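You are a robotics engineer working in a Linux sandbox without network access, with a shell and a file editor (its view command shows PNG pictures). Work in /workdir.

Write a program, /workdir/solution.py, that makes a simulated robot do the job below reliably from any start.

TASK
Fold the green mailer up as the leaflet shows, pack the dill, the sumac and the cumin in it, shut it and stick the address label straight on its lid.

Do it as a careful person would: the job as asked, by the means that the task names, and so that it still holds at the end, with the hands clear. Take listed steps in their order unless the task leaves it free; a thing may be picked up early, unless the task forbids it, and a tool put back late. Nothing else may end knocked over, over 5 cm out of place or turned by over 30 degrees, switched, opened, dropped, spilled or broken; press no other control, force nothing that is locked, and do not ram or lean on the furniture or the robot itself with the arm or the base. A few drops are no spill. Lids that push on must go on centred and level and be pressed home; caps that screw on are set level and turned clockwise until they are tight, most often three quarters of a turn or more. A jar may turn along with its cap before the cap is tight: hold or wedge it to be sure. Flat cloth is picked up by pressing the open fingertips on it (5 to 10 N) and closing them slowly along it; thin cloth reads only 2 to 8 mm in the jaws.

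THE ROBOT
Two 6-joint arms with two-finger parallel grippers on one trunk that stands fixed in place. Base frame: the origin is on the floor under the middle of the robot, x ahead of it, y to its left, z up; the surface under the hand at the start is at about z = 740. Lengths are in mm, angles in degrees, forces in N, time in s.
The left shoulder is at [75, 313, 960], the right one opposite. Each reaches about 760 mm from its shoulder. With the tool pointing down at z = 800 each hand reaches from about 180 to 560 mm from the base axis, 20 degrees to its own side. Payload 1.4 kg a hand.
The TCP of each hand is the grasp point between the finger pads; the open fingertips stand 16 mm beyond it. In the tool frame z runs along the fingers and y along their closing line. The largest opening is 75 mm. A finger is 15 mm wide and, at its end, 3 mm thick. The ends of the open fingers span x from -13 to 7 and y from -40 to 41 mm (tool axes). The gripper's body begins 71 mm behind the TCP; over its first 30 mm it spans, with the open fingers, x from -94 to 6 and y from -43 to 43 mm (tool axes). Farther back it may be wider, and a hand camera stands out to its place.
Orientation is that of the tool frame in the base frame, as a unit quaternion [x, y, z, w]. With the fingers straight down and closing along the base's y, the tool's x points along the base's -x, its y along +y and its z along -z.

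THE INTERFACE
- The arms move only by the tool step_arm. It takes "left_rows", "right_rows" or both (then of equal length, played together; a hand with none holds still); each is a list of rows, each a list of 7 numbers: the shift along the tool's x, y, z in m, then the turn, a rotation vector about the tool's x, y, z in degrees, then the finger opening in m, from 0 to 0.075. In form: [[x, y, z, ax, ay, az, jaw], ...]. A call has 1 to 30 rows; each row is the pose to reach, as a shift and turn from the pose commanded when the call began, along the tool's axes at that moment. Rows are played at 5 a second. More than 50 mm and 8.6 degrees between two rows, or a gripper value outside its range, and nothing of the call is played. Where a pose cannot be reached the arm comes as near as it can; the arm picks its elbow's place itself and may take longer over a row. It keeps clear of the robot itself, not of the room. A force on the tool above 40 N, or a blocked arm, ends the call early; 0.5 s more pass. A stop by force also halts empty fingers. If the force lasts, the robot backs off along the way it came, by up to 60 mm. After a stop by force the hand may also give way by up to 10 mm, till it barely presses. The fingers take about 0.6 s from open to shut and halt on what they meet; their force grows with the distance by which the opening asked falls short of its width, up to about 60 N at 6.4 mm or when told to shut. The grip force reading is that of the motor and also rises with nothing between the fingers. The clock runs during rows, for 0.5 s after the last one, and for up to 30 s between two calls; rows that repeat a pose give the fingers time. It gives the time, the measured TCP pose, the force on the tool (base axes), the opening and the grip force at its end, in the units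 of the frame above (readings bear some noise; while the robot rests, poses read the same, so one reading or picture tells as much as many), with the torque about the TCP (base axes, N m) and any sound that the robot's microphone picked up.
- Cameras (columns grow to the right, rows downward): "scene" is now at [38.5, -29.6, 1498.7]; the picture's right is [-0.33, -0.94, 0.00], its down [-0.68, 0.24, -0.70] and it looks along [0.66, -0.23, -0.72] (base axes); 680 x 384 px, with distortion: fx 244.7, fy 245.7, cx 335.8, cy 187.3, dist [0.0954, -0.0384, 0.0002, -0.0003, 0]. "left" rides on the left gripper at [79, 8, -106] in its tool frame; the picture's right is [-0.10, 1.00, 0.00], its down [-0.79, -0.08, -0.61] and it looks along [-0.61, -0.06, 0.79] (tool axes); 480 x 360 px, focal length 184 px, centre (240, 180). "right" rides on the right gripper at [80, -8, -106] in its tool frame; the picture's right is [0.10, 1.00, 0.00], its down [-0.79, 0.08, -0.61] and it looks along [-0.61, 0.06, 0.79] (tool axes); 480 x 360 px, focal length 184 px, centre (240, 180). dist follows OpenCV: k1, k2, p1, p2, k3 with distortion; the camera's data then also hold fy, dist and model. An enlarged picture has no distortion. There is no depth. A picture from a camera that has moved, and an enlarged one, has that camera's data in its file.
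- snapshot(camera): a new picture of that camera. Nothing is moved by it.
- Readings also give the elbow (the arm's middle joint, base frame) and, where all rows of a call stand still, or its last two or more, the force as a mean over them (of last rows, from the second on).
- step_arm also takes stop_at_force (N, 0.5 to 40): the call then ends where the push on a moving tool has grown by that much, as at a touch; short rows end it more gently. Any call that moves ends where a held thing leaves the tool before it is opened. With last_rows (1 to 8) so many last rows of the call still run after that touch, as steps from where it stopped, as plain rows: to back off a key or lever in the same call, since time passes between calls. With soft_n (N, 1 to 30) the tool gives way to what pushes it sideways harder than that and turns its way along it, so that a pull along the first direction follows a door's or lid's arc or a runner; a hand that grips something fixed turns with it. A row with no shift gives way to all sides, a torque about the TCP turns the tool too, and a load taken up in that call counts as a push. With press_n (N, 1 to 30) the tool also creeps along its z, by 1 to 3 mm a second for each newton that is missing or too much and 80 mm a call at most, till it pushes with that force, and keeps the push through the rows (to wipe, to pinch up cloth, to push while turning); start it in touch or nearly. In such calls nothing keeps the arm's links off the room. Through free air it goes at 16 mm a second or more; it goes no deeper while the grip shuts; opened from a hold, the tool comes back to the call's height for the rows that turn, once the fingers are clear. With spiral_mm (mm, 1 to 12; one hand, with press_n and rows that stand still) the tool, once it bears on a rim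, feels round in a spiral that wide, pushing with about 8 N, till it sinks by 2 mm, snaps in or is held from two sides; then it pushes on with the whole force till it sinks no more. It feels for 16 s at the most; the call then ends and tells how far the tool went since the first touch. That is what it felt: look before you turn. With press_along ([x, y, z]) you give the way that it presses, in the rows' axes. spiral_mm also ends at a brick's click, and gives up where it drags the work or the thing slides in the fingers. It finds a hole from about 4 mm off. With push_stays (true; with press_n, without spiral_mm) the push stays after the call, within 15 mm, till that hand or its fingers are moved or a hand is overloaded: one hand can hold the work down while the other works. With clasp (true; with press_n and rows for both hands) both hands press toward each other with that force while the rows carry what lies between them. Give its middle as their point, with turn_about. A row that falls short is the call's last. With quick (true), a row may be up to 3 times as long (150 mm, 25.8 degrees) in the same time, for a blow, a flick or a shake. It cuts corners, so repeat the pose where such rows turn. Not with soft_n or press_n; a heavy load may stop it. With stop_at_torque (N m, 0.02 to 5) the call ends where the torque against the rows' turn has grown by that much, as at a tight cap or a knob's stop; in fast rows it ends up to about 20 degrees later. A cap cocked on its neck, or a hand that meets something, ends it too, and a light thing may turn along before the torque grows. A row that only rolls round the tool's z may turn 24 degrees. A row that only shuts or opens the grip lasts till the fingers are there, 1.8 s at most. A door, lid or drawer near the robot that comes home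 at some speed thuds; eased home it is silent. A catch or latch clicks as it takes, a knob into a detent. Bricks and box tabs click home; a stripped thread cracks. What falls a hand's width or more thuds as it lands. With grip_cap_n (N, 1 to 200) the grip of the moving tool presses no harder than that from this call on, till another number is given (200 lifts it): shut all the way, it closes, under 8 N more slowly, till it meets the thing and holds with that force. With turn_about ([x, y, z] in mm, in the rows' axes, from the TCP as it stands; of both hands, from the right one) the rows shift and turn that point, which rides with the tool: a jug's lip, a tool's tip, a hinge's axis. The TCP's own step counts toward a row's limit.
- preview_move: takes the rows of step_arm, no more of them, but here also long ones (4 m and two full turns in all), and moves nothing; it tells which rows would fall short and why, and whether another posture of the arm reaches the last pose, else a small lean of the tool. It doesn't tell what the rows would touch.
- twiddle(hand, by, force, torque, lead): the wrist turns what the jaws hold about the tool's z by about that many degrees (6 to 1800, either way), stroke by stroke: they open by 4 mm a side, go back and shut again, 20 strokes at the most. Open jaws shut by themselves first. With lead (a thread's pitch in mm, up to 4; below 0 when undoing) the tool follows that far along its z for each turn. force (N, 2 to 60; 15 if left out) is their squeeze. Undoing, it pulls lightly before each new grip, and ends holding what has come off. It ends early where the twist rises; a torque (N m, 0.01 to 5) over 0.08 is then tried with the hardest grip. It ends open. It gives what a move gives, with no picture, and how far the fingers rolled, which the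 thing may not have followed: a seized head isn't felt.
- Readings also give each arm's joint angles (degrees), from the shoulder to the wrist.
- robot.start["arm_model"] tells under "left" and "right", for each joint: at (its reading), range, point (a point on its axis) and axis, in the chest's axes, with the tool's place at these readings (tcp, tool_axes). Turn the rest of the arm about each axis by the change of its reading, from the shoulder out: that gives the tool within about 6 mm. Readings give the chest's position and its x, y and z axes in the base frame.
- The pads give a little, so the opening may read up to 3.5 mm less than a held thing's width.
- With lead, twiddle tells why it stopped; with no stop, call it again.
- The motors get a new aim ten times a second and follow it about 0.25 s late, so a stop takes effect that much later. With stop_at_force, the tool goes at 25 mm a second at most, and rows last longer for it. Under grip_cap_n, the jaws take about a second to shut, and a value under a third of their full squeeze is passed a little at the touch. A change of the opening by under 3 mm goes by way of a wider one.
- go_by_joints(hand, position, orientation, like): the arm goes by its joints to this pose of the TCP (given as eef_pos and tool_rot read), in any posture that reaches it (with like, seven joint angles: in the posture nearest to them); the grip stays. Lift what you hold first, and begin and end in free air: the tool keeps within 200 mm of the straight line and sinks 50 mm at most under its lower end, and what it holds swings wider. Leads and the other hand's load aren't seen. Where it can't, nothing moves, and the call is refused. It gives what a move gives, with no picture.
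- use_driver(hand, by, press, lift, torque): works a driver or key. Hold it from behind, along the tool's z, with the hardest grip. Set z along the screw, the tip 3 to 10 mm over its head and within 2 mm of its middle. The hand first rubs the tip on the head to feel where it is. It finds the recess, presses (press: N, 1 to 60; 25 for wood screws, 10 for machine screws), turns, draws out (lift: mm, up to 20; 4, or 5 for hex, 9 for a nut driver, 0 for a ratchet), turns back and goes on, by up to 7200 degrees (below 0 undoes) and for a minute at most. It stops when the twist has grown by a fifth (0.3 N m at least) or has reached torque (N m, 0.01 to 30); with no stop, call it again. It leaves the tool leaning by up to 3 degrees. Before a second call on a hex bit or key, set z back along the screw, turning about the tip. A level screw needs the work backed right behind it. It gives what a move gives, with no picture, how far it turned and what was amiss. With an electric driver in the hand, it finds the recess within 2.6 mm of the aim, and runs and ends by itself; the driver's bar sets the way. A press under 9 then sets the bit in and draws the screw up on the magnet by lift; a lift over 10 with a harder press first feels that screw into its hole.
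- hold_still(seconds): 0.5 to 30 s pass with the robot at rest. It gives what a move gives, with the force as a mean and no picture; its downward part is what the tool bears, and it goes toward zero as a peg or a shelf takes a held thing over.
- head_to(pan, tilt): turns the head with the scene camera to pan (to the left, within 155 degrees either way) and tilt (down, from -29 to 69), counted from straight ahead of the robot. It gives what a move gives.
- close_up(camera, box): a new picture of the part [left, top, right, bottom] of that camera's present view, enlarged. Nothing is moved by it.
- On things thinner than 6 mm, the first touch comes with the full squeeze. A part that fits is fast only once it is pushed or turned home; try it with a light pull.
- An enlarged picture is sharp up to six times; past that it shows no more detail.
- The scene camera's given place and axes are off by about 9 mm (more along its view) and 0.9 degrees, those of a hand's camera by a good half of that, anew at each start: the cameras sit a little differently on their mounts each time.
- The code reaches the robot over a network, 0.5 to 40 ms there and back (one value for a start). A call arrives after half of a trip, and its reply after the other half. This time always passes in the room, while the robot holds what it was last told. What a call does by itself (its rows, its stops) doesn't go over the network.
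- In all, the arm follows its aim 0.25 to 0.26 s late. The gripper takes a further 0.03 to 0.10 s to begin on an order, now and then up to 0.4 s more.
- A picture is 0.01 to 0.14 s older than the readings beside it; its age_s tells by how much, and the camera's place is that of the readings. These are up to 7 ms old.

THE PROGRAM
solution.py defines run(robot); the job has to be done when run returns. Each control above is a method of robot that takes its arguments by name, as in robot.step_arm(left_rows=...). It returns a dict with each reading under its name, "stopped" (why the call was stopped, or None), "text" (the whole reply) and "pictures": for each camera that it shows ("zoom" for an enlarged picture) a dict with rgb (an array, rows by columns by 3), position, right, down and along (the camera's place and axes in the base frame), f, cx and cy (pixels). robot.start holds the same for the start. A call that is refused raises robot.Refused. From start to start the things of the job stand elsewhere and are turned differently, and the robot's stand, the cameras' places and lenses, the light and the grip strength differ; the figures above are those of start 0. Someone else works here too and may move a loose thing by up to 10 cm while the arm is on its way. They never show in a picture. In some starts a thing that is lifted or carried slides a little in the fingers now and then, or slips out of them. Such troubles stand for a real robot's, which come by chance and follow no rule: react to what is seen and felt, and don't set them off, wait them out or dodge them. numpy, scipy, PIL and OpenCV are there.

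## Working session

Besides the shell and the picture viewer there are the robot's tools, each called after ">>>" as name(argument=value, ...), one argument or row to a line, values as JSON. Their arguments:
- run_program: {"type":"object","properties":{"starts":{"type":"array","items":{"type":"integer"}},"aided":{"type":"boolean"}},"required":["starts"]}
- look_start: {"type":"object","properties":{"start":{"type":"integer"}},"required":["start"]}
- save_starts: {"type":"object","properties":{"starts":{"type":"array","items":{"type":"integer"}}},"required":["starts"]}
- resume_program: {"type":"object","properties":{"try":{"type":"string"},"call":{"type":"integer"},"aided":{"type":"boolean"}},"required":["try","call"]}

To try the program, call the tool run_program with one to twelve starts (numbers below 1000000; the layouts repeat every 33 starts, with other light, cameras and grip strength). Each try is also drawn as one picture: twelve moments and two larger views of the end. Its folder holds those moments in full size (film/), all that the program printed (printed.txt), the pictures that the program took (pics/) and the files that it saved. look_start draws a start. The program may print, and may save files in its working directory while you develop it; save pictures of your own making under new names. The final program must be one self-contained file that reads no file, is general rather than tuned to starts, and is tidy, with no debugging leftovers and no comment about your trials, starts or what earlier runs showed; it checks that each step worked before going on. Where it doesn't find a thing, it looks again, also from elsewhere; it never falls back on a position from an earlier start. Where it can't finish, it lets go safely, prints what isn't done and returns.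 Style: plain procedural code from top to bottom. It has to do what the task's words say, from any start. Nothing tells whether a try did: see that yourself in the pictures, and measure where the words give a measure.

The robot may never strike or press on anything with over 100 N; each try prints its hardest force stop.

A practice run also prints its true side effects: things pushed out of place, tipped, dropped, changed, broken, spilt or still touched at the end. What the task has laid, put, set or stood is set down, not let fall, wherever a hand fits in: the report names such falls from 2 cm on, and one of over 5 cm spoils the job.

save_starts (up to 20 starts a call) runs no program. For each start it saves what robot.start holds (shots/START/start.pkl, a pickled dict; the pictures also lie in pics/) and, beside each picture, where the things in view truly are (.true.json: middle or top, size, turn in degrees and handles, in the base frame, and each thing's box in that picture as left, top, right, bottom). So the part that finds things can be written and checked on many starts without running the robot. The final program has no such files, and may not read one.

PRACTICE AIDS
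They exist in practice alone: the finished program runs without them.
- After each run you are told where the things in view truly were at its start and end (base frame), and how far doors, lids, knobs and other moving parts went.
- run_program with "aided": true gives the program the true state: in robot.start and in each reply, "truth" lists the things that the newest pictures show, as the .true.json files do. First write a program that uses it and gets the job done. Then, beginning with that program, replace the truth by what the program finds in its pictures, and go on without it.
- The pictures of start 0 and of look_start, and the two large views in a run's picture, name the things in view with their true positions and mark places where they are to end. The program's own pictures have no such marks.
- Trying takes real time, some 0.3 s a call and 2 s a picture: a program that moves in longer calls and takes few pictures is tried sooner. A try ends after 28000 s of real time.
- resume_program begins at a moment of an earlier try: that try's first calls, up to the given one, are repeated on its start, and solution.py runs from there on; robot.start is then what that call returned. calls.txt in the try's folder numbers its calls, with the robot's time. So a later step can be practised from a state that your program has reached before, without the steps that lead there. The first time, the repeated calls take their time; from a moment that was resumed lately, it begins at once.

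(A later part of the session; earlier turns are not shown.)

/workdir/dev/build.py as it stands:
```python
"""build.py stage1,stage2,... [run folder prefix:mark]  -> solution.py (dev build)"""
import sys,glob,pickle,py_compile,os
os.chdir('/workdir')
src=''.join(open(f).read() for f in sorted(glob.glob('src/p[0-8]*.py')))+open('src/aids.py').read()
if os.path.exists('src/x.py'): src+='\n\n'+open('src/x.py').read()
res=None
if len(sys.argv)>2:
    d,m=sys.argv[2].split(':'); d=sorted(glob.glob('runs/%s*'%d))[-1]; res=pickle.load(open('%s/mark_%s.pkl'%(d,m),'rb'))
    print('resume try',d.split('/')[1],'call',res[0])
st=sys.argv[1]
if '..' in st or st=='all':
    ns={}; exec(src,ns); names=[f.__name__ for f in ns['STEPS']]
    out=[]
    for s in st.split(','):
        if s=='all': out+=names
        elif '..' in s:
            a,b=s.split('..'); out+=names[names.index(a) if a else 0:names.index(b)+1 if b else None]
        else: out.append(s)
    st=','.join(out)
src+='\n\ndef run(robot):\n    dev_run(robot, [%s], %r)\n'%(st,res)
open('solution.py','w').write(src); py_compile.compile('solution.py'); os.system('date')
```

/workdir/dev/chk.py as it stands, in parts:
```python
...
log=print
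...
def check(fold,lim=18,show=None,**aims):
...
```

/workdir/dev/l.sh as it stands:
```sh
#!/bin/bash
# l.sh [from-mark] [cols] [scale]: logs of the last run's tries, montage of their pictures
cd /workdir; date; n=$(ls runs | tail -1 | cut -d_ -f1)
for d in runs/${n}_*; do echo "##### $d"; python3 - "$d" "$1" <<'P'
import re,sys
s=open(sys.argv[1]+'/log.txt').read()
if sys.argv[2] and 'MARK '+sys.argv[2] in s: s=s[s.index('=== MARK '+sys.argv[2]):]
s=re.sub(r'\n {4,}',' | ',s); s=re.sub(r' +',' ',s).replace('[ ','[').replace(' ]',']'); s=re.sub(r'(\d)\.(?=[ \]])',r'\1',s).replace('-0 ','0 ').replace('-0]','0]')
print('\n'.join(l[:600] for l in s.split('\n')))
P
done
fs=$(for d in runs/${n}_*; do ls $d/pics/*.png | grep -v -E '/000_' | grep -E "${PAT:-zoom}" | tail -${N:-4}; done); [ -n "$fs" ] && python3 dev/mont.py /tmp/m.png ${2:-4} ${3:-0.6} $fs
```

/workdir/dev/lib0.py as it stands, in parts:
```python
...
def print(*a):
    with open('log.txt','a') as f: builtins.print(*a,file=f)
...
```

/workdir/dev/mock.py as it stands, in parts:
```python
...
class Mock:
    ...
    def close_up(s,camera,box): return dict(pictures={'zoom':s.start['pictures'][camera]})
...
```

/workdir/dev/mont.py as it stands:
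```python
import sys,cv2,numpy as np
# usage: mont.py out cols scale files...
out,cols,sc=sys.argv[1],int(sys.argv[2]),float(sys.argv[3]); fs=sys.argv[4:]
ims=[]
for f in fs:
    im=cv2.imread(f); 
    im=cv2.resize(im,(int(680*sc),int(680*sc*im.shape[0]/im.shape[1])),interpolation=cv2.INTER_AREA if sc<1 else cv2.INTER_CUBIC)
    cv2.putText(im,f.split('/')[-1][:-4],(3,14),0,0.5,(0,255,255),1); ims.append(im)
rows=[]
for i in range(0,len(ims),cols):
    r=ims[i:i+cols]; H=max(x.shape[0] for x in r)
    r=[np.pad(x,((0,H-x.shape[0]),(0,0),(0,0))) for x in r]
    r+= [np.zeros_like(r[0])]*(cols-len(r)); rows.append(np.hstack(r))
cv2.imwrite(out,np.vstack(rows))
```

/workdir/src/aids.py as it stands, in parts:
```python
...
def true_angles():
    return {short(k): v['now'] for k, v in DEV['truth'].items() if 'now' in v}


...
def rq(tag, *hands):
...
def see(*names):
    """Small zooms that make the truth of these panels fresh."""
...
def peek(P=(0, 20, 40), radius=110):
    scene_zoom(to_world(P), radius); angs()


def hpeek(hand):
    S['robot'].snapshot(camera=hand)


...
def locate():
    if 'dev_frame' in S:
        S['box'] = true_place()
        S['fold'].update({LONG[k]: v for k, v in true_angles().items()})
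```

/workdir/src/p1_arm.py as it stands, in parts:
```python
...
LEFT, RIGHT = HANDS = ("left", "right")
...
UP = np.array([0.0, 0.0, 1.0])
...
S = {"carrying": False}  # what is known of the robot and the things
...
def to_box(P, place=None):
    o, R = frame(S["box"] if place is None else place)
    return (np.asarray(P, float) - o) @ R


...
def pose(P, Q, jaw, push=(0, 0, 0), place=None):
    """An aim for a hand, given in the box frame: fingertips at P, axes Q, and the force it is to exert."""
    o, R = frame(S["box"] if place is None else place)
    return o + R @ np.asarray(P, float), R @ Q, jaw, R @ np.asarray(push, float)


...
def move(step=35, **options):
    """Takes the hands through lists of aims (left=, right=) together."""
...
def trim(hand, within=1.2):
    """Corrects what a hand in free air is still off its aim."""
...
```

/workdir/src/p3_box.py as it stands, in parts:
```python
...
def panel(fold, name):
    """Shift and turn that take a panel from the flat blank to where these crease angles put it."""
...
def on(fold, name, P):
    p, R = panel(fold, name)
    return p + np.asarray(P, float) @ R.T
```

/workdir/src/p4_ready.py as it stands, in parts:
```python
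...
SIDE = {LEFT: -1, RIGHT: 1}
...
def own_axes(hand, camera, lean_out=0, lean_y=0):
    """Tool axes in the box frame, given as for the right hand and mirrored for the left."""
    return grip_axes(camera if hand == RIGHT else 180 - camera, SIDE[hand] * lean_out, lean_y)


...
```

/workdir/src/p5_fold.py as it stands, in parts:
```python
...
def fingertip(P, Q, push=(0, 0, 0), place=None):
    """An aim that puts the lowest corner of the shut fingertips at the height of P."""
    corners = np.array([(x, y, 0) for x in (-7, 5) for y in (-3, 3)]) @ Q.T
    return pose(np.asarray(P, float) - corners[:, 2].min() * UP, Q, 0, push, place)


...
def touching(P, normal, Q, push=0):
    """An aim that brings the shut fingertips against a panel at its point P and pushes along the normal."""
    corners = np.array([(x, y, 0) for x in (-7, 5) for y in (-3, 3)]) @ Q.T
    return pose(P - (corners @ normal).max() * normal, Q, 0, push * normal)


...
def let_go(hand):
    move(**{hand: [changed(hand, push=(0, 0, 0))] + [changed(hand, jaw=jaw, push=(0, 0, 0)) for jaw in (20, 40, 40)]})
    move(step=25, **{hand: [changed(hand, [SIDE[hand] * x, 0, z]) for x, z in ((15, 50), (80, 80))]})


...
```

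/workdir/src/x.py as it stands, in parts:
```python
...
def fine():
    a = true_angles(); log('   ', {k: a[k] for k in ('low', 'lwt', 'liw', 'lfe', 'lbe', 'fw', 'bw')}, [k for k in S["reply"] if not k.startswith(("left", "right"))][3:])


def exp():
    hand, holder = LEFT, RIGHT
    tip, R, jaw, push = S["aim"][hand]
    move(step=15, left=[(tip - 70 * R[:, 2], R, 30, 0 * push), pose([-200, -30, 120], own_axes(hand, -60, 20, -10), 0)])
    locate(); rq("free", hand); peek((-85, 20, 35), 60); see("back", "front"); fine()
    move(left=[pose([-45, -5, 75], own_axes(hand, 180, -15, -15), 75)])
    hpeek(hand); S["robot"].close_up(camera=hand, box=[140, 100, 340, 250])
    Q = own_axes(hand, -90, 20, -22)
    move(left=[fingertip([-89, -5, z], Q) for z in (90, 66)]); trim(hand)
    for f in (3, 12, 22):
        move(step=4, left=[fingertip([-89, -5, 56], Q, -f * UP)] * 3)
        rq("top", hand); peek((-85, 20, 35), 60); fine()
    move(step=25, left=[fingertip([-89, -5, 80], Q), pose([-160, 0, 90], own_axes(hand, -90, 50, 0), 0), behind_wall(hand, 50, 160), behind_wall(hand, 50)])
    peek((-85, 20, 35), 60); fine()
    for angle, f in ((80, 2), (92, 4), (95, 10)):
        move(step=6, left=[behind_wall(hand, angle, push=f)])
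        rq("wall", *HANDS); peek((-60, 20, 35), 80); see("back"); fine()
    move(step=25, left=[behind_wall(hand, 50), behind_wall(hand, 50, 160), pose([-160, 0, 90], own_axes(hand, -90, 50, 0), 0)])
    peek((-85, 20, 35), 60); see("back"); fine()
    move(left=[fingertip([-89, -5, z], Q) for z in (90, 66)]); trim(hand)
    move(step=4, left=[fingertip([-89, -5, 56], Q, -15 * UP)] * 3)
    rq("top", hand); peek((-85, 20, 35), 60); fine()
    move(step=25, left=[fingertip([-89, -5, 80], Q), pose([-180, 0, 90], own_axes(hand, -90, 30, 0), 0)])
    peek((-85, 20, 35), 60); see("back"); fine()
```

>>> resume_program(
  try="037_start27",
  call=184,
  aided=true,
)

```text
start 27: the program ran to its end; ended at 328 s after 5 calls; force stops 0; side effects: parcel front is still touched; picture: runs/039_start27/film.png
truly, at the start (base frame, mm): green mailer middle [412.0, 40.0, 741.0], turned -95.0 degrees; dill middle [583.0, 469.0, 759.0], turned 109.0 degrees; green mailer inside top [416.0, 40.0, 743.0], turned -95.0 degrees; sumac middle [503.0, 441.0, 759.0], turned 109.0 degrees; cumin middle [422.0, 414.0, 759.0], turned 109.0 degrees; address label middle [474.0, -328.0, 815.0], turned -94.0 degrees; label feeder middle [521.0, -331.0, 777.0], turned -94.0 degrees; green mailer right inner wall middle [397.0, -138.0, 741.0], turned to 0.0 degrees (shut 90.0, open 0.0); green mailer right wall top middle [399.0, -109.0, 741.0], turned to -0.0 degrees (shut 90.0, open 0.0); white parcel board middle [503.0, 441.0, 744.0], turned 109.0 degrees; green mailer right outer wall middle [402.0, -79.0, 741.0], turned to -0.0 degrees (shut 90.0, open 0.0); green mailer right front ear middle [332.0, -63.0, 741.0], turned to -0.0 degrees (shut 90.0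, open 0.0); green mailer right back ear middle [474.0, -75.0, 741.0], turned to 0.0 degrees (shut 90.0, open 0.0)
truly, at the end (base frame, mm): green mailer middle [390.0, 30.0, 741.0], turned -91.0 degrees; dill middle [583.0, 469.0, 759.0], turned 109.0 degrees; green mailer inside top [394.0, 30.0, 743.0], turned -91.0 degrees; sumac middle [503.0, 441.0, 759.0], turned 109.0 degrees; cumin middle [422.0, 414.0, 759.0], turned 109.0 degrees; green mailer right front ear middle [361.0, -61.0, 767.0], turned to 85.6 degrees (shut 90.0, open 0.0); green mailer front wall middle [342.0, 30.0, 768.0], turned to 87.4 degrees (shut 90.0, open 0.0); green mailer right outer wall middle [388.0, -90.0, 742.0], turned to 0.7 degrees (shut 90.0, open 0.0); green mailer right wall top middle [388.0, -120.0, 742.0], turned to -0.5 degrees (shut 90.0, open 0.0); green mailer right back ear middle [440.0, -80.0, 766.0], turned to 13.5 degrees (shut 90.0, open 0.0); green mailer back wall middle [446.0, 29.0, 766.0], turned to 67.6 degrees (shut 90.0, open 0.0); green mailer right inner wall middle [387.0, -149.0, 742.0], turned to 0.4 degrees (shut 90.0, open 0.0); green mailer right lid wing middle [466.0, -72.0, 834.0], turned to 0.1 degrees (shut 90.0, open 0.0); green mailer left wall top middle [391.0, 120.0, 795.0], turned to 78.0 degrees (shut 90.0, open 0.0); green mailer lid middle [467.0, 29.0, 834.0], turned to 8.1 degrees (shut 90.0, open 0.0); green mailer left front ear middle [363.0, 120.0, 767.0], turned to 89.4 degrees (shut 90.0, open 0.0)
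truly, parts that move: green mailer right inner wall turns from 90 (shut) to 0 (open) degrees: 0 at the start, 0 to 0.4 on the way, 0.4 at the end; green mailer right wall top turns from 90 (shut) to 0 (open) degrees: -0 at the start, -0.5 to -0 on the way, -0.5 at the end; green mailer right outer wall turns from 90 (shut) to 0 (open) degrees: -0 at the start, -0 to 0.7 on the way, 0.7 at the end; green mailer right front ear turns from 90 (shut) to 0 (open) degrees: -0 at the start, -0 to 85.6 on the way, 85.6 at the end; green mailer right back ear turns from 90 (shut) to 0 (open) degrees: 0 at the start, 0 to 13.5 on the way, 13.5 at the end; green mailer left inner wall turns from 90 (shut) to 0 (open) degrees: 108.1 at the start, 101 to 108.1 on the way, 101 at the end; green mailer left outer wall turns from 90 (shut) to 0 (open) degrees: 90.2 at the start, 89.5 to 90.4 on the way, 89.5 at the end; green mailer left front ear turns from 90 (shut) to 0 (open) degrees: 89.6 at the start, 89.4 to 89.8 on the way, 89.4 at the end
```

```bash
cd /workdir && N=40 dev/l.sh "" 4 0.55; ls runs/039*/pics/*.png | wc -l
```

```text
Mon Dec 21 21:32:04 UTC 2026
##### runs/039_start27
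#185 t328 free L[-200 -33 119] e[-1 -2 -1] F[0 -3 0] | rfe=86 rbe=14 liw=101 lwt=78 lfe=89 low=90 lbe=89 bw=68 fw=87 lid=8 tuck=2 box[398 25 -91] | {'low': 89.5, 'lwt': 78.0, 'liw': 101.0, 'lfe': 89.4, 'lbe': 89.2, 'fw': 87.4, 'bw': 67.6} ['chest position', 'chest axes', 'head pan, tilt', 'truth', 'pictures']
UNREACH left [-52.7 -6.3 77.2] [39.8 23.6 110.4 39.6 112.8 116] 3.1
TROUBLE a pose is out of the left arm's reach

5
```

```bash
cd /workdir && python3 - <<'E'
s=open('src/x.py').read()
s=s.replace('''    move(left=[pose([-45, -5, 75], own_axes(hand, 180, -15, -15), 75)])
    hpeek(hand); S["robot"].close_up(camera=hand, box=[140, 100, 340, 250])
''','')
s=s.replace(''', [k for k in S["reply"] if not k.startswith(("left", "right"))][3:])''',')')
open('src/x.py','w').write(s)
E
python3 dev/build.py exp 037_start27:click_left
```

```text
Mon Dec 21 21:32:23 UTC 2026
resume try 037_start27 call 184
```

>>> resume_program(
  try="037_start27",
  call=184,
  aided=true,
)

```text
start 27: the program ran to its end; ended at 336 s after 14 calls; force stops 0; side effects: parcel front is still touched; parcel left roll is still touched; picture: runs/040_start27/film.png
truly, at the start (base frame, mm): green mailer middle [412.0, 40.0, 741.0], turned -95.0 degrees; dill middle [583.0, 469.0, 759.0], turned 109.0 degrees; green mailer inside top [416.0, 40.0, 743.0], turned -95.0 degrees; sumac middle [503.0, 441.0, 759.0], turned 109.0 degrees; cumin middle [422.0, 414.0, 759.0], turned 109.0 degrees; address label middle [474.0, -328.0, 815.0], turned -94.0 degrees; label feeder middle [521.0, -331.0, 777.0], turned -94.0 degrees; green mailer right inner wall middle [397.0, -138.0, 741.0], turned to 0.0 degrees (shut 90.0, open 0.0); green mailer right wall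 top middle [399.0, -109.0, 741.0], turned to -0.0 degrees (shut 90.0, open 0.0); white parcel board middle [503.0, 441.0, 744.0], turned 109.0 degrees; green mailer right outer wall middle [402.0, -79.0, 741.0], turned to -0.0 degrees (shut 90.0, open 0.0); green mailer right front ear middle [332.0, -63.0, 741.0], turned to -0.0 degrees (shut 90.0, open 0.0); green mailer right back ear middle [474.0, -75.0, 741.0], turned to 0.0 degrees (shut 90.0, open 0.0)
truly, at the end (base frame, mm): green mailer middle [390.0, 30.0, 741.0], turned -91.0 degrees; dill middle [583.0, 469.0, 759.0], turned 109.0 degrees; green mailer inside top [394.0, 30.0, 743.0], turned -91.0 degrees; sumac middle [503.0, 441.0, 759.0], turned 109.0 degrees; cumin middle [422.0, 414.0, 759.0], turned 109.0 degrees; green mailer left wall top middle [391.0, 119.0, 795.0], turned to 79.4 degrees (shut 90.0, open 0.0); green mailer right front ear middle [361.0, -61.0, 767.0], turned to 85.6 degrees (shut 90.0, open 0.0); green mailer left inner wall middle [391.0, 116.0, 770.0], turned to 99.7 degrees (shut 90.0, open 0.0); green mailer left outer wall middle [391.0, 123.0, 768.0], turned to 90.6 degrees (shut 90.0, open 0.0); green mailer left front ear middle [363.0, 120.0, 767.0], turned to 90.4 degrees (shut 90.0, open 0.0); green mailer left back ear middle [428.0, 119.0, 772.0], turned to 90.3 degrees (shut 90.0, open 0.0); green mailer front wall middle [342.0, 30.0, 768.0], turned to 87.3 degrees (shut 90.0, open 0.0); green mailer right outer wall middle [388.0, -90.0, 742.0], turned to 0.7 degrees (shut 90.0, open 0.0); green mailer left lid wing middle [469.0, 130.0, 834.0], turned to 0.1 degrees (shut 90.0, open 0.0); green mailer right wall top middle [388.0, -120.0, 742.0], turned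 to -0.5 degrees (shut 90.0, open 0.0); green mailer right back ear middle [440.0, -80.0, 766.0], turned to 13.5 degrees (shut 90.0, open 0.0)
truly, parts that move: green mailer right inner wall turns from 90 (shut) to 0 (open) degrees: 0 at the start, 0 to 0.4 on the way, 0.4 at the end; green mailer right wall top turns from 90 (shut) to 0 (open) degrees: -0 at the start, -0.5 to -0 on the way, -0.5 at the end; green mailer right outer wall turns from 90 (shut) to 0 (open) degrees: -0 at the start, -0 to 0.7 on the way, 0.7 at the end; green mailer right front ear turns from 90 (shut) to 0 (open) degrees: -0 at the start, -0 to 85.6 on the way, 85.6 at the end; green mailer right back ear turns from 90 (shut) to 0 (open) degrees: 0 at the start, 0 to 13.5 on the way, 13.5 at the end; green mailer left front ear turns from 90 (shut) to 0 (open) degrees: 89.4 at the start, 89.3 to 90.4 on the way, 90.4 at the end; green mailer left outer wall turns from 90 (shut) to 0 (open) degrees: 89.5 at the start, 89.5 to 90.6 on the way, 90.6 at the end; green mailer left inner wall turns from 90 (shut) to 0 (open) degrees: 101 at the start, 99.7 to 101 on the way, 99.7 at the end
```

```bash
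cd /workdir && N=40 dev/l.sh "" 4 0.55; ls runs/040*/pics/*.png | wc -l
```

```text
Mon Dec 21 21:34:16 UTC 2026
##### runs/040_start27
#185 t328 free L[-199 -33 118] e[0 -2 -2] F[0 -3 0] | rfe=86 rbe=14 liw=101 lwt=78 lfe=89 low=90 lbe=89 bw=68 fw=87 lid=8 tuck=2 box[398 25 -91] | {'low': 89.5, 'lwt': 78.0, 'liw': 101.0, 'lfe': 89.4, 'lbe': 89.2, 'fw': 87.4, 'bw': 67.6}
#192 t333 top L[-90 -7 58] e[-1 -2 -1] F[-1 -1 7] | {'low': 90.0, 'lwt': 78.0, 'liw': 101.0, 'lfe': 89.5, 'lbe': 89.5, 'fw': 87.4, 'bw': 67.6}
#194 t334 top L[-90 -8 56] e[-1 -3 -3] F[-2 -3 13] | {'low': 90.5, 'lwt': 79.0, 'liw': 100.1, 'lfe': 90.1, 'lbe': 90.1, 'fw': 87.4, 'bw': 67.6}
 #196 TEXT heard: click
#196 t336 top L[-90 -8 55] e[-1 -3 -4] F[-5 -7 24] | lwt=79 | {'low': 90.6, 'lwt': 79.4, 'liw': 99.7, 'lfe': 90.4, 'lbe': 90.3, 'fw': 87.3, 'bw': 67.6}
UNREACH left [-160 72.2 21] [-1.3 93.7 15 86 42.7 -21.2] 65.1
TROUBLE a pose is out of the left arm's reach

8
```

View /tmp/m.png

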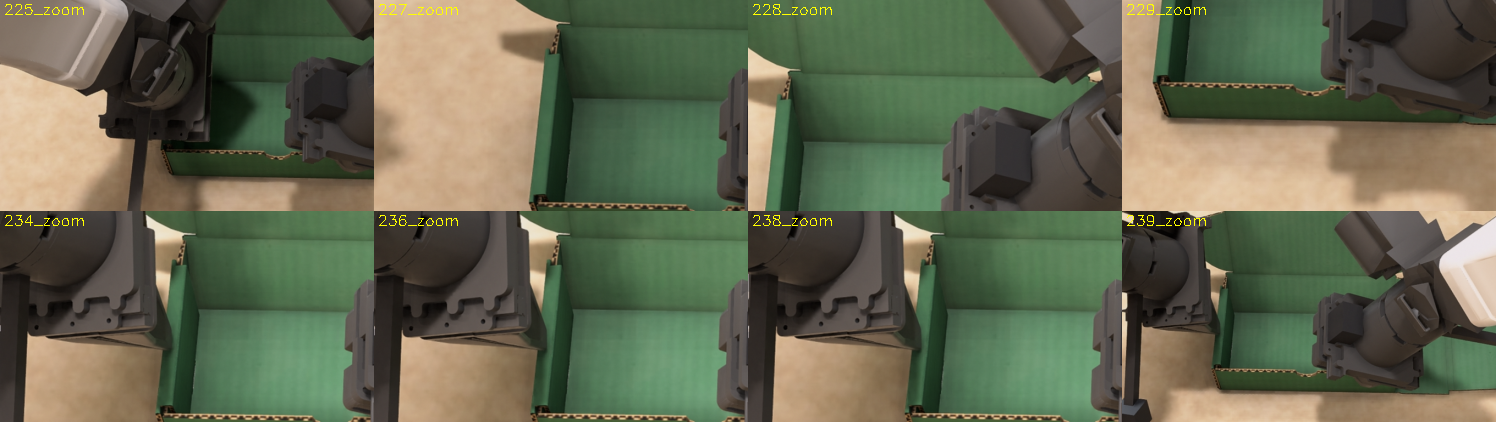

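```bash
cd /workdir && cat > src/x.py <<'E'
def behind_lid(hand, angle, x=70, push=0, y=118, gap=0):
    fold = {"back": angle, "lid": 8}
    n = panel(fold, "lid")[1][:, 2]
    return touching(on(fold, "lid", [SIDE[hand] * x, y, -gap]), n, own_axes(hand, -90, 58, -2), push)


def fine():
    a = true_angles(); log('   ', *['%s=%.1f' % (k, a[k]) for k in ('low', 'lwt', 'liw', 'lfe', 'lbe', 'fw', 'bw', 'lid', 'lwg')])


def exp():
    hand, holder = LEFT, RIGHT
    tip, R, jaw, push = S["aim"][hand]
    move(step=15, left=[(tip - 70 * R[:, 2], R, 0, 0 * push)])
    locate()
    Q = own_axes(hand, -90, 12, -22)
    move(left=[fingertip([-86, -5, z], Q) for z in (90, 66)]); trim(hand)
    for f in (3, 8, 14, 22):
        move(step=4, left=[fingertip([-86, -5, 57], Q, -f * UP)] * 3)
        rq("top", hand); peek((-85, 20, 35), 60); fine()
    move(step=25, left=[fingertip([-86, -5, 80], Q), pose([-160, 0, 90], own_axes(hand, -90, 50, 0), 0), behind_lid(hand, 68, 150, gap=22), behind_lid(hand, 68, gap=18)])
    peek((-85, 20, 35), 60); fine()
    for angle, f in ((80, 1), (92, 2), (92, 5), (92, 9)):
        move(step=6, left=[behind_lid(hand, angle, push=f)])
        rq("wall", *HANDS); peek((-60, 20, 35), 80); see("back"); fine()
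    move(step=25, left=[behind_lid(hand, 68, gap=10), behind_lid(hand, 68, 150, gap=15), pose([-160, 0, 90], own_axes(hand, -90, 50, 0), 0)])
    peek((-85, 20, 35), 60); see("back"); fine()
    move(left=[fingertip([-86, -5, z], Q) for z in (90, 66)]); trim(hand)
    move(step=4, left=[fingertip([-86, -5, 56], Q, -15 * UP)] * 3)
    rq("top", hand); peek((-85, 20, 35), 60); fine()
    move(step=25, left=[fingertip([-86, -5, 80], Q), pose([-180, 0, 90], own_axes(hand, -90, 30, 0), 0)])
    peek((-85, 20, 35), 60); see("back"); fine()
    let_go(holder)
    peek((-85, 20, 35), 60); see("back", "front"); fine()
E
cat > /tmp/c3.py <<'E'
exec(open('/workdir/dev/chk.py').read()); exec(open('/workdir/src/x.py').read())
S['box']=np.array([398,25,-91.])
f={'back':68,'lid':8,'front':87,'left outer':90,'left top':80,'left inner':100,'left back ear':90,'left front ear':90}
for a in (behind_lid(LEFT,68,150,gap=22),behind_lid(LEFT,68,gap=18),behind_lid(LEFT,68)): print(to_box(a[0]),check(f,left=a))
print(check(dict(f,back=90),left=behind_lid(LEFT,90)))
E
python3 /tmp/c3.py; python3 dev/build.py exp 037_start27:click_left
```

```text
[-150.    98.8   61.5] 
[-70.   94.9  62.5] Lfinm-lwg 3, Ltipm-lwg 13, Lfinm-lid 14, Ltipm-lid 14
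[-70.   77.4  66.8] Lfinm-lwg -14, Ltipm-lwg -5, Ltipm-lid -3, Lfinm-lid 7, Ltipp-bw 15
Ltipp-lid 0, Ltipp-lwg 0, Lfinp-lwg 1, Lfinm-lid 7, Ltipp-bw 17
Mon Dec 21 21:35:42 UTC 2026
resume try 037_start27 call 184
```

>>> resume_program(
  try="037_start27",
  call=184,
  aided=true,
)

```text
start 27: the program ran to its end; ended at 362 s after 43 calls; force stops 0; side effects: none; picture: runs/041_start27/film.png
truly, at the start (base frame, mm): green mailer middle [412.0, 40.0, 741.0], turned -95.0 degrees; dill middle [583.0, 469.0, 759.0], turned 109.0 degrees; green mailer inside top [416.0, 40.0, 743.0], turned -95.0 degrees; sumac middle [503.0, 441.0, 759.0], turned 109.0 degrees; cumin middle [422.0, 414.0, 759.0], turned 109.0 degrees; address label middle [474.0, -328.0, 815.0], turned -94.0 degrees; label feeder middle [521.0, -331.0, 777.0], turned -94.0 degrees; green mailer right inner wall middle [397.0, -138.0, 741.0], turned to 0.0 degrees (shut 90.0, open 0.0); green mailer right wall top middle [399.0, -109.0, 741.0], turned to -0.0 degrees (shut 90.0, open 0.0); white parcel board middle [503.0, 441.0, 744.0], turned 109.0 degrees; green mailer right outer wall middle [402.0, -79.0, 741.0], turned to -0.0 degrees (shut 90.0, open 0.0); green mailer right front ear middle [332.0, -63.0, 741.0], turned to -0.0 degrees (shut 90.0, open 0.0); green mailer right back ear middle [474.0, -75.0, 741.0], turned to 0.0 degrees (shut 90.0, open 0.0)
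truly, at the end (base frame, mm): green mailer middle [392.0, 48.0, 741.0], turned -88.0 degrees; dill middle [583.0, 469.0, 759.0], turned 109.0 degrees; green mailer inside top [396.0, 48.0, 743.0], turned -88.0 degrees; sumac middle [503.0, 441.0, 759.0], turned 109.0 degrees; cumin middle [422.0, 414.0, 759.0], turned 109.0 degrees; green mailer left wall top middle [388.0, 178.0, 784.0], turned to 19.5 degrees (shut 90.0, open 0.0); green mailer left inner wall middle [389.0, 158.0, 802.0], turned to 77.2 degrees (shut 90.0, open 0.0); green mailer right front ear middle [363.0, -44.0, 770.0], turned to 85.5 degrees (shut 90.0, open 0.0); green mailer left outer wall middle [389.0, 159.0, 761.0], turned to 48.0 degrees (shut 90.0, open 0.0); green mailer left lid wing middle [453.0, 151.0, 838.0], turned to 1.4 degrees (shut 90.0, open 0.0); green mailer left front ear middle [358.0, 139.0, 770.0], turned to 82.8 degrees (shut 90.0, open 0.0); green mailer right lid wing middle [459.0, -51.0, 838.0], turned to 0.0 degrees (shut 90.0, open 0.0); green mailer left back ear middle [423.0, 143.0, 770.0], turned to 77.2 degrees (shut 90.0, open 0.0); green mailer right wall top middle [396.0, -102.0, 742.0], turned to 1.0 degrees (shut 90.0, open 0.0); green mailer right inner wall middle [397.0, -131.0, 744.0], turned to 1.1 degrees (shut 90.0, open 0.0); green mailer right outer wall middle [395.0, -72.0, 742.0], turned to 0.8 degrees (shut 90.0, open 0.0)
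truly, parts that move: green mailer right inner wall turns from 90 (shut) to 0 (open) degrees: 0 at the start, 0 to 1.1 on the way, 1.1 at the end; green mailer right wall top turns from 90 (shut) to 0 (open) degrees: -0 at the start, -0.5 to 1.8 on the way, 1 at the end; green mailer right outer wall turns from 90 (shut) to 0 (open) degrees: -0 at the start, -0 to 6.4 on the way, 0.8 at the end; green mailer right front ear turns from 90 (shut) to 0 (open) degrees: -0 at the start, -0 to 85.6 on the way, 85.5 at the end; green mailer right back ear turns from 90 (shut) to 0 (open) degrees: 0 at the start, 0 to 13.5 on the way, 13.5 at the end; green mailer left front ear turns from 90 (shut) to 0 (open) degrees: 89.4 at the start, 82.8 to 89.7 on the way, 82.8 at the end; green mailer left outer wall turns from 90 (shut) to 0 (open) degrees: 89.5 at the start, 43.9 to 90.3 on the way, 48 at the end; green mailer left inner wall turns from 90 (shut) to 0 (open) degrees: 101 at the start, 77.2 to 125.7 on the way, 77.2 at the end
```

```bash
cd /workdir && N=40 dev/l.sh "" 5 0.45
```

```text
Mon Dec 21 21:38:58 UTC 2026
##### runs/041_start27
#188 t331 top L[-84 -5 59] e[2 0 -1] F[6 0 -1] op12.9 g54 | rfe=86 rbe=14 liw=126 lwt=40 lfe=90 low=90 lbe=90 bw=68 fw=87 lid=8 tuck=2 box[398 50 -88] off[2 13 -1] z15 tilt5 | off[2 13 -1] z15 tilt5 | low=90.2 lwt=40.3 liw=125.7 lfe=89.6 lbe=89.5 fw=86.7 bw=67.6 lid=8.1 lwg=0.1
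#190 t332 top L[-84 -5 57] e[2 0 -2] F[4 -3 -1] op12.8 g54 | off[3 13 -1] z14 tilt5 | off[3 13 -1] z14 tilt5 | low=90.2 lwt=40.9 liw=125.6 lfe=89.6 lbe=89.5 fw=86.7 bw=67.6 lid=8.1 lwg=0.1
#192 t333 top L[-85 -6 55] e[1 -1 -4] F[6 0 -1] op12.7 g52 | off[3 12 -1] z13 tilt4 | off[3 12 -1] z13 tilt4 | low=90.2 lwt=41.4 liw=125.5 lfe=89.6 lbe=89.6 fw=86.7 bw=67.6 lid=8.1 lwg=0.1
#194 t335 top L[-85 -7 53] e[1 -2 -6] F[6 1 -1] op12.3 g51 | lwt=42 off[3 11 -1] z12 tilt4 | off[3 11 -1] z12 tilt4 | low=90.3 lwt=42.4 liw=125.3 lfe=89.7 lbe=89.6 fw=86.7 bw=67.6 lid=8.1 lwg=0.1
 #196 TEXT stopped in row 13 (left hand): the held thing left the tool; the commanded pose is now the measured one
 #196 STOPPED stopped in row 13 (left hand): the held thing left the tool; the commanded pose is now the measured one | liw=77 lwt=9 lfe=83 low=51 lbe=77 box[402 35 -92] off[17 16 -5] z4 tilt2 | low=50.6 lwt=9.2 liw=77.2 lfe=83.2 lbe=77.2 fw=87.0 bw=67.6 lid=8.1 lwg=0.1
#199 t342 wall L[-79 77 67] e[-9 14 -5] F[-6 6 -2] r[3 3 1] R[69 -37 30] e[-13 9 4] F[4 0 2] r[1 4 -1] op2.3 g58 | lfe=86 low=47 lbe=82 fw=90 lwg=2 off[17 16 -5] z6 tilt4 | off[17 16 -5] z6 tilt4 | z6 tilt4 | low=47.3 lwt=9.3 liw=77.2 lfe=85.7 lbe=81.5 fw=90.4 bw=67.6 lid=8.1 lwg=1.6
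#202 t344 wall L[-83 57 66] e[-13 9 -8] F[-7 -3 1] r[2 4 1] R[66 -51 27] e[-3 5 1] F[5 1 2] r[-1 1 -3] op2.2 g58 | lwg=0 box[401 23 -94] off[12 -1 -2] z4 tilt3 | off[12 -1 -2] z4 tilt3 | z4 tilt3 | low=47.3 lwt=9.3 liw=77.2 lfe=86.9 lbe=80.9 fw=91.7 bw=67.6 lid=8.1 lwg=-0.1
#205 t345 wall L[-76 51 70] e[-6 3 -4] F[0 -4 2] R[51 -48 28] e[-9 5 2] F[1 -1 0] r[1 2 0] op2.0 g58 | row=2 lfe=83 bw=85 fw=86 lwg=1 box[398 34 -90] off[-11 -4 4] z5 tilt2 | off[-11 -4 4] z5 tilt2 | z5 tilt2 | low=47.2 lwt=9.3 liw=77.2 lfe=82.8 lbe=80.5 fw=86.4 bw=84.7 lid=7.4 lwg=1.4
#208 t346 wall L[-74 51 70] e[-4 3 -4] F[0 5 -2] R[56 -50 29] e[-11 4 3] F[1 -1 1] r[1 3 1] op2.0 g58 | bw=87 box[393 40 -89] off[-5 -5 1] z6 tilt2 | off[-5 -5 1] z6 tilt2 | z6 tilt2 | low=47.1 lwt=9.3 liw=77.2 lfe=82.8 lbe=82.7 fw=86.9 bw=87.2 lid=7.4 lwg=1.4 | lbe=77 box[396 41 -89] off[-2 3 0] z6 tilt3 | z6 tilt3 | low=47.1 lwt=9.3 liw=77.2 lfe=82.8 lbe=77.3 fw=85.9 bw=87.2 lid=7.4 lwg=1.4
#218 t355 top L[-83 -4 57] e[3 1 -1] F[-3 -3 17] | liw=94 lwt=26 lbe=84 box[398 35 -89] off[6 2 0] z2 tilt1 | off[6 2 0] z2 tilt1 | low=48.1 lwt=26.2 liw=94.1 lfe=82.8 lbe=84.3 fw=86.5 bw=87.2 lid=7.4 lwg=1.4 | liw=77 lwt=20 bw=78 fw=85 box[397 39 -89] off[2 1 0] z2 tilt2 | z2 tilt2 | low=48.0 lwt=19.6 liw=77.4 lfe=82.8 lbe=84.3 fw=84.6 bw=77.5 lid=7.4 lwg=1.4 | lbe=77 bw=76 fw=80 box[400 43 -88] off[-4 3 1] | low=48.0 lwt=19.5 liw=77.2 lfe=82.8 lbe=77.2 fw=79.7 bw=75.9 lid=7.4 lwg=1.4
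=== MARK exp 227 t362
```

View /tmp/m.png

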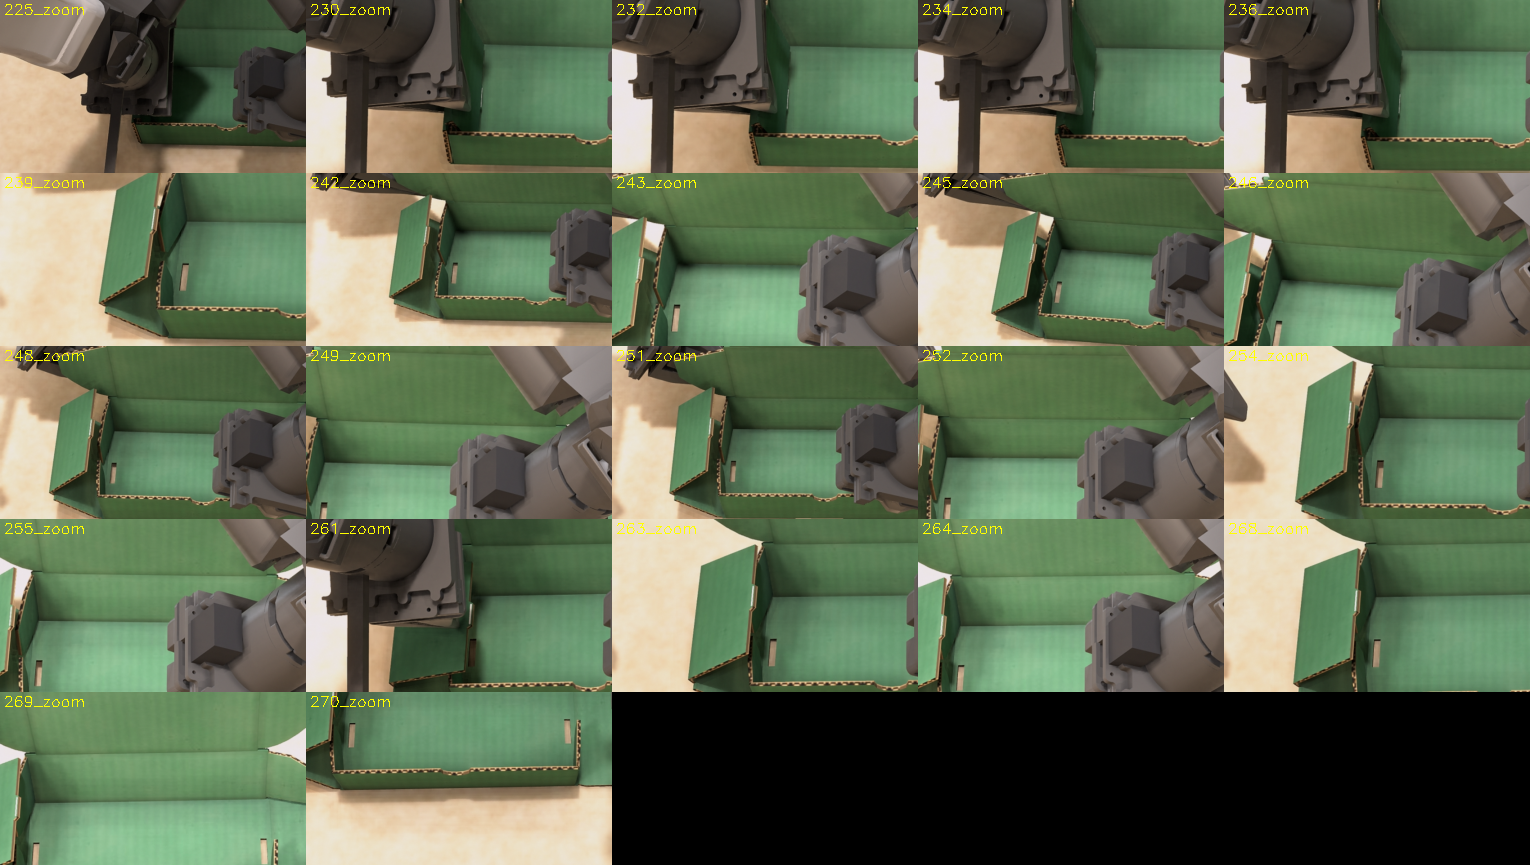

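```bash
cd /workdir && sed -i 's/(tip - 70 \* R\[:, 2\], R, 0, 0 \* push)/(tip - 70 * R[:, 2], R, 30, 0 * push)/' src/x.py && python3 dev/build.py exp 037_start27:click_left
```

```text
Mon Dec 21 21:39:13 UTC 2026
resume try 037_start27 call 184
```

>>> resume_program(
  try="037_start27",
  call=184,
  aided=true,
)

```text
start 27: the program ran to its end; ended at 361 s after 44 calls; force stops 0; side effects: none; picture: runs/042_start27/film.png
truly, at the start (base frame, mm): green mailer middle [412.0, 40.0, 741.0], turned -95.0 degrees; dill middle [583.0, 469.0, 759.0], turned 109.0 degrees; green mailer inside top [416.0, 40.0, 743.0], turned -95.0 degrees; sumac middle [503.0, 441.0, 759.0], turned 109.0 degrees; cumin middle [422.0, 414.0, 759.0], turned 109.0 degrees; address label middle [474.0, -328.0, 815.0], turned -94.0 degrees; label feeder middle [521.0, -331.0, 777.0], turned -94.0 degrees; green mailer right inner wall middle [397.0, -138.0, 741.0], turned to 0.0 degrees (shut 90.0, open 0.0); green mailer right wall top middle [399.0, -109.0, 741.0], turned to -0.0 degrees (shut 90.0, open 0.0); white parcel board middle [503.0, 441.0, 744.0], turned 109.0 degrees; green mailer right outer wall middle [402.0, -79.0, 741.0], turned to -0.0 degrees (shut 90.0, open 0.0); green mailer right front ear middle [332.0, -63.0, 741.0], turned to -0.0 degrees (shut 90.0, open 0.0); green mailer right back ear middle [474.0, -75.0, 741.0], turned to 0.0 degrees (shut 90.0, open 0.0)
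truly, at the end (base frame, mm): green mailer middle [385.0, 35.0, 741.0], turned -89.0 degrees; dill middle [583.0, 469.0, 759.0], turned 109.0 degrees; green mailer inside top [389.0, 35.0, 743.0], turned -89.0 degrees; sumac middle [503.0, 441.0, 759.0], turned 109.0 degrees; cumin middle [422.0, 414.0, 759.0], turned 109.0 degrees; green mailer left wall top middle [384.0, 125.0, 795.0], turned to 80.6 degrees (shut 90.0, open 0.0); green mailer right front ear middle [358.0, -57.0, 767.0], turned to 85.6 degrees (shut 90.0, open 0.0); green mailer left lid wing middle [457.0, 136.0, 835.0], turned to 1.4 degrees (shut 90.0, open 0.0); green mailer left outer wall middle [384.0, 128.0, 768.0], turned to 89.5 degrees (shut 90.0, open 0.0); green mailer left front ear middle [357.0, 124.0, 767.0], turned to 89.3 degrees (shut 90.0, open 0.0); green mailer left inner wall middle [384.0, 121.0, 770.0], turned to 98.5 degrees (shut 90.0, open 0.0); green mailer right lid wing middle [460.0, -66.0, 835.0], turned to 0.0 degrees (shut 90.0, open 0.0); green mailer right wall top middle [386.0, -115.0, 742.0], turned to -0.5 degrees (shut 90.0, open 0.0); green mailer left back ear middle [420.0, 125.0, 772.0], turned to 89.7 degrees (shut 90.0, open 0.0); green mailer right outer wall middle [386.0, -85.0, 742.0], turned to 0.5 degrees (shut 90.0, open 0.0); green mailer right inner wall middle [386.0, -144.0, 742.0], turned to 0.4 degrees (shut 90.0, open 0.0)
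truly, parts that move: green mailer right inner wall turns from 90 (shut) to 0 (open) degrees: 0 at the start, 0 to 0.4 on the way, 0.4 at the end; green mailer right wall top turns from 90 (shut) to 0 (open) degrees: -0 at the start, -0.5 to -0 on the way, -0.5 at the end; green mailer right outer wall turns from 90 (shut) to 0 (open) degrees: -0 at the start, -0 to 0.8 on the way, 0.5 at the end; green mailer right front ear turns from 90 (shut) to 0 (open) degrees: -0 at the start, -0 to 85.6 on the way, 85.6 at the end; green mailer right back ear turns from 90 (shut) to 0 (open) degrees: 0 at the start, 0 to 13.5 on the way, 13.5 at the end; green mailer left front ear turns from 90 (shut) to 0 (open) degrees: 89.4 at the start, 89.3 to 89.4 on the way, 89.3 at the end; green mailer left outer wall turns from 90 (shut) to 0 (open) degrees: 89.5 at the start, 89.4 to 89.8 on the way, 89.5 at the end; green mailer left inner wall turns from 90 (shut) to 0 (open) degrees: 101 at the start, 95.3 to 101 on the way, 98.5 at the end
```

```bash
cd /workdir && N=40 dev/l.sh "" 5 0.45
```

```text
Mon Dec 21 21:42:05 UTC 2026
##### runs/042_start27
 #190 TEXT heard: click
#190 t331 top L[-86 -6 58] e[0 -1 -1] F[0 -1 5] | rfe=86 rbe=14 liw=99 lwt=80 lfe=89 low=90 lbe=89 bw=68 fw=87 lid=8 tuck=2 box[398 25 -91] | low=89.5 lwt=80.4 liw=98.7 lfe=89.4 lbe=89.2 fw=87.4 bw=67.6 lid=8.1 lwg=0.1
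#192 t332 top L[-86 -6 58] e[0 -1 -2] F[-1 -2 8] | low=89.8 lwt=80.4 liw=98.7 lfe=89.4 lbe=89.6 fw=87.4 bw=67.6 lid=8.1 lwg=0.1
#194 t334 top L[-86 -6 56] e[0 -1 -4] F[0 -1 10] | low=89.7 lwt=81.2 liw=97.9 lfe=89.4 lbe=89.3 fw=87.4 bw=67.6 lid=8.1 lwg=0.1
#196 t335 top L[-86 -7 55] e[0 -2 -5] F[-1 -4 14] | liw=95 lwt=84 | low=89.8 lwt=83.8 liw=95.4 lfe=89.4 lbe=89.5 fw=87.4 bw=67.6 lid=8.1 lwg=0.1 | low=89.4 lwt=83.8 liw=95.3 lfe=89.4 lbe=89.1 fw=87.4 bw=67.6 lid=8.3 lwg=0.8
#200 t342 wall L[-71 68 72] e[-1 5 0] F[-2 7 -1] R[59 -49 26] e[0 5 0] F[1 -1 4] op2.2 g58 | fw=91 lwg=9 lid=14 off[-1 -2 1] z3 tilt4 | off[-1 -2 1] z3 tilt4 | z3 tilt4 | low=89.4 lwt=83.8 liw=95.3 lfe=89.4 lbe=89.2 fw=91.0 bw=68.3 lid=14.2 lwg=9.1
#203 t344 wall L[-72 61 72] e[-2 13 -1] F[-3 9 0] r[4 0 0] R[59 -49 25] e[0 3 -1] F[3 -1 6] op2.3 g58 | bw=69 lwg=4 lid=18 box[392 29 -88] off[-2 -4 2] z4 tilt4 | off[-2 -4 2] z4 tilt4 | z4 tilt4 | low=89.4 lwt=83.8 liw=95.3 lfe=89.4 lbe=89.2 fw=91.5 bw=69.3 lid=18.5 lwg=4.5
#206 t345 wall L[-71 60 72] e[-1 12 -2] F[-2 9 -1] r[4 0 0] R[59 -49 25] e[0 1 -1] F[3 -2 6] op2.3 g58 | box[388 30 -86] off[-1 -4 2] z3 tilt4 | off[-1 -4 2] z3 tilt4 | z3 tilt4 | low=89.4 lwt=83.4 liw=95.8 lfe=89.4 lbe=89.5 fw=91.5 bw=69.8 lid=19.8 lwg=3.5
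#209 t346 wall L[-71 60 72] e[-1 12 -2] F[-3 9 0] r[4 0 0] R[59 -49 25] e[0 0 -1] F[3 -3 8] r[0 0 3] op2.3 g58 | lwg=2 lid=21 box[384 32 -85] off[-2 -4 1] z3 tilt3 | off[-2 -4 1] z3 tilt3 | z3 tilt3 | low=89.4 lwt=82.6 liw=96.5 lfe=89.4 lbe=89.7 fw=91.5 bw=70.2 lid=21.4 lwg=2.5 | liw=98 lwt=82 box[389 29 -89] off[3 5 -4] z3 tilt3 | z3 tilt3 | low=89.5 lwt=81.5 liw=97.6 lfe=89.4 lbe=89.8 fw=91.3 bw=70.2 lid=21.4 lwg=1.4
#219 t355 top L[-89 -7 56] e[-3 -2 -2] F[-5 -7 22] | fw=88 | low=89.7 lwt=80.6 liw=98.5 lfe=89.4 lbe=90.3 fw=88.4 bw=70.2 lid=21.4 lwg=1.4 | low=89.5 lwt=80.6 liw=98.5 lfe=89.4 lbe=90.3 fw=88.5 bw=69.5 lid=21.4 lwg=1.4 | box[393 31 -89] off[-2 3 0] | low=89.5 lwt=80.6 liw=98.5 lfe=89.3 lbe=89.7 fw=88.4 bw=69.5 lid=21.4 lwg=1.4
=== MARK exp 228 t361
```

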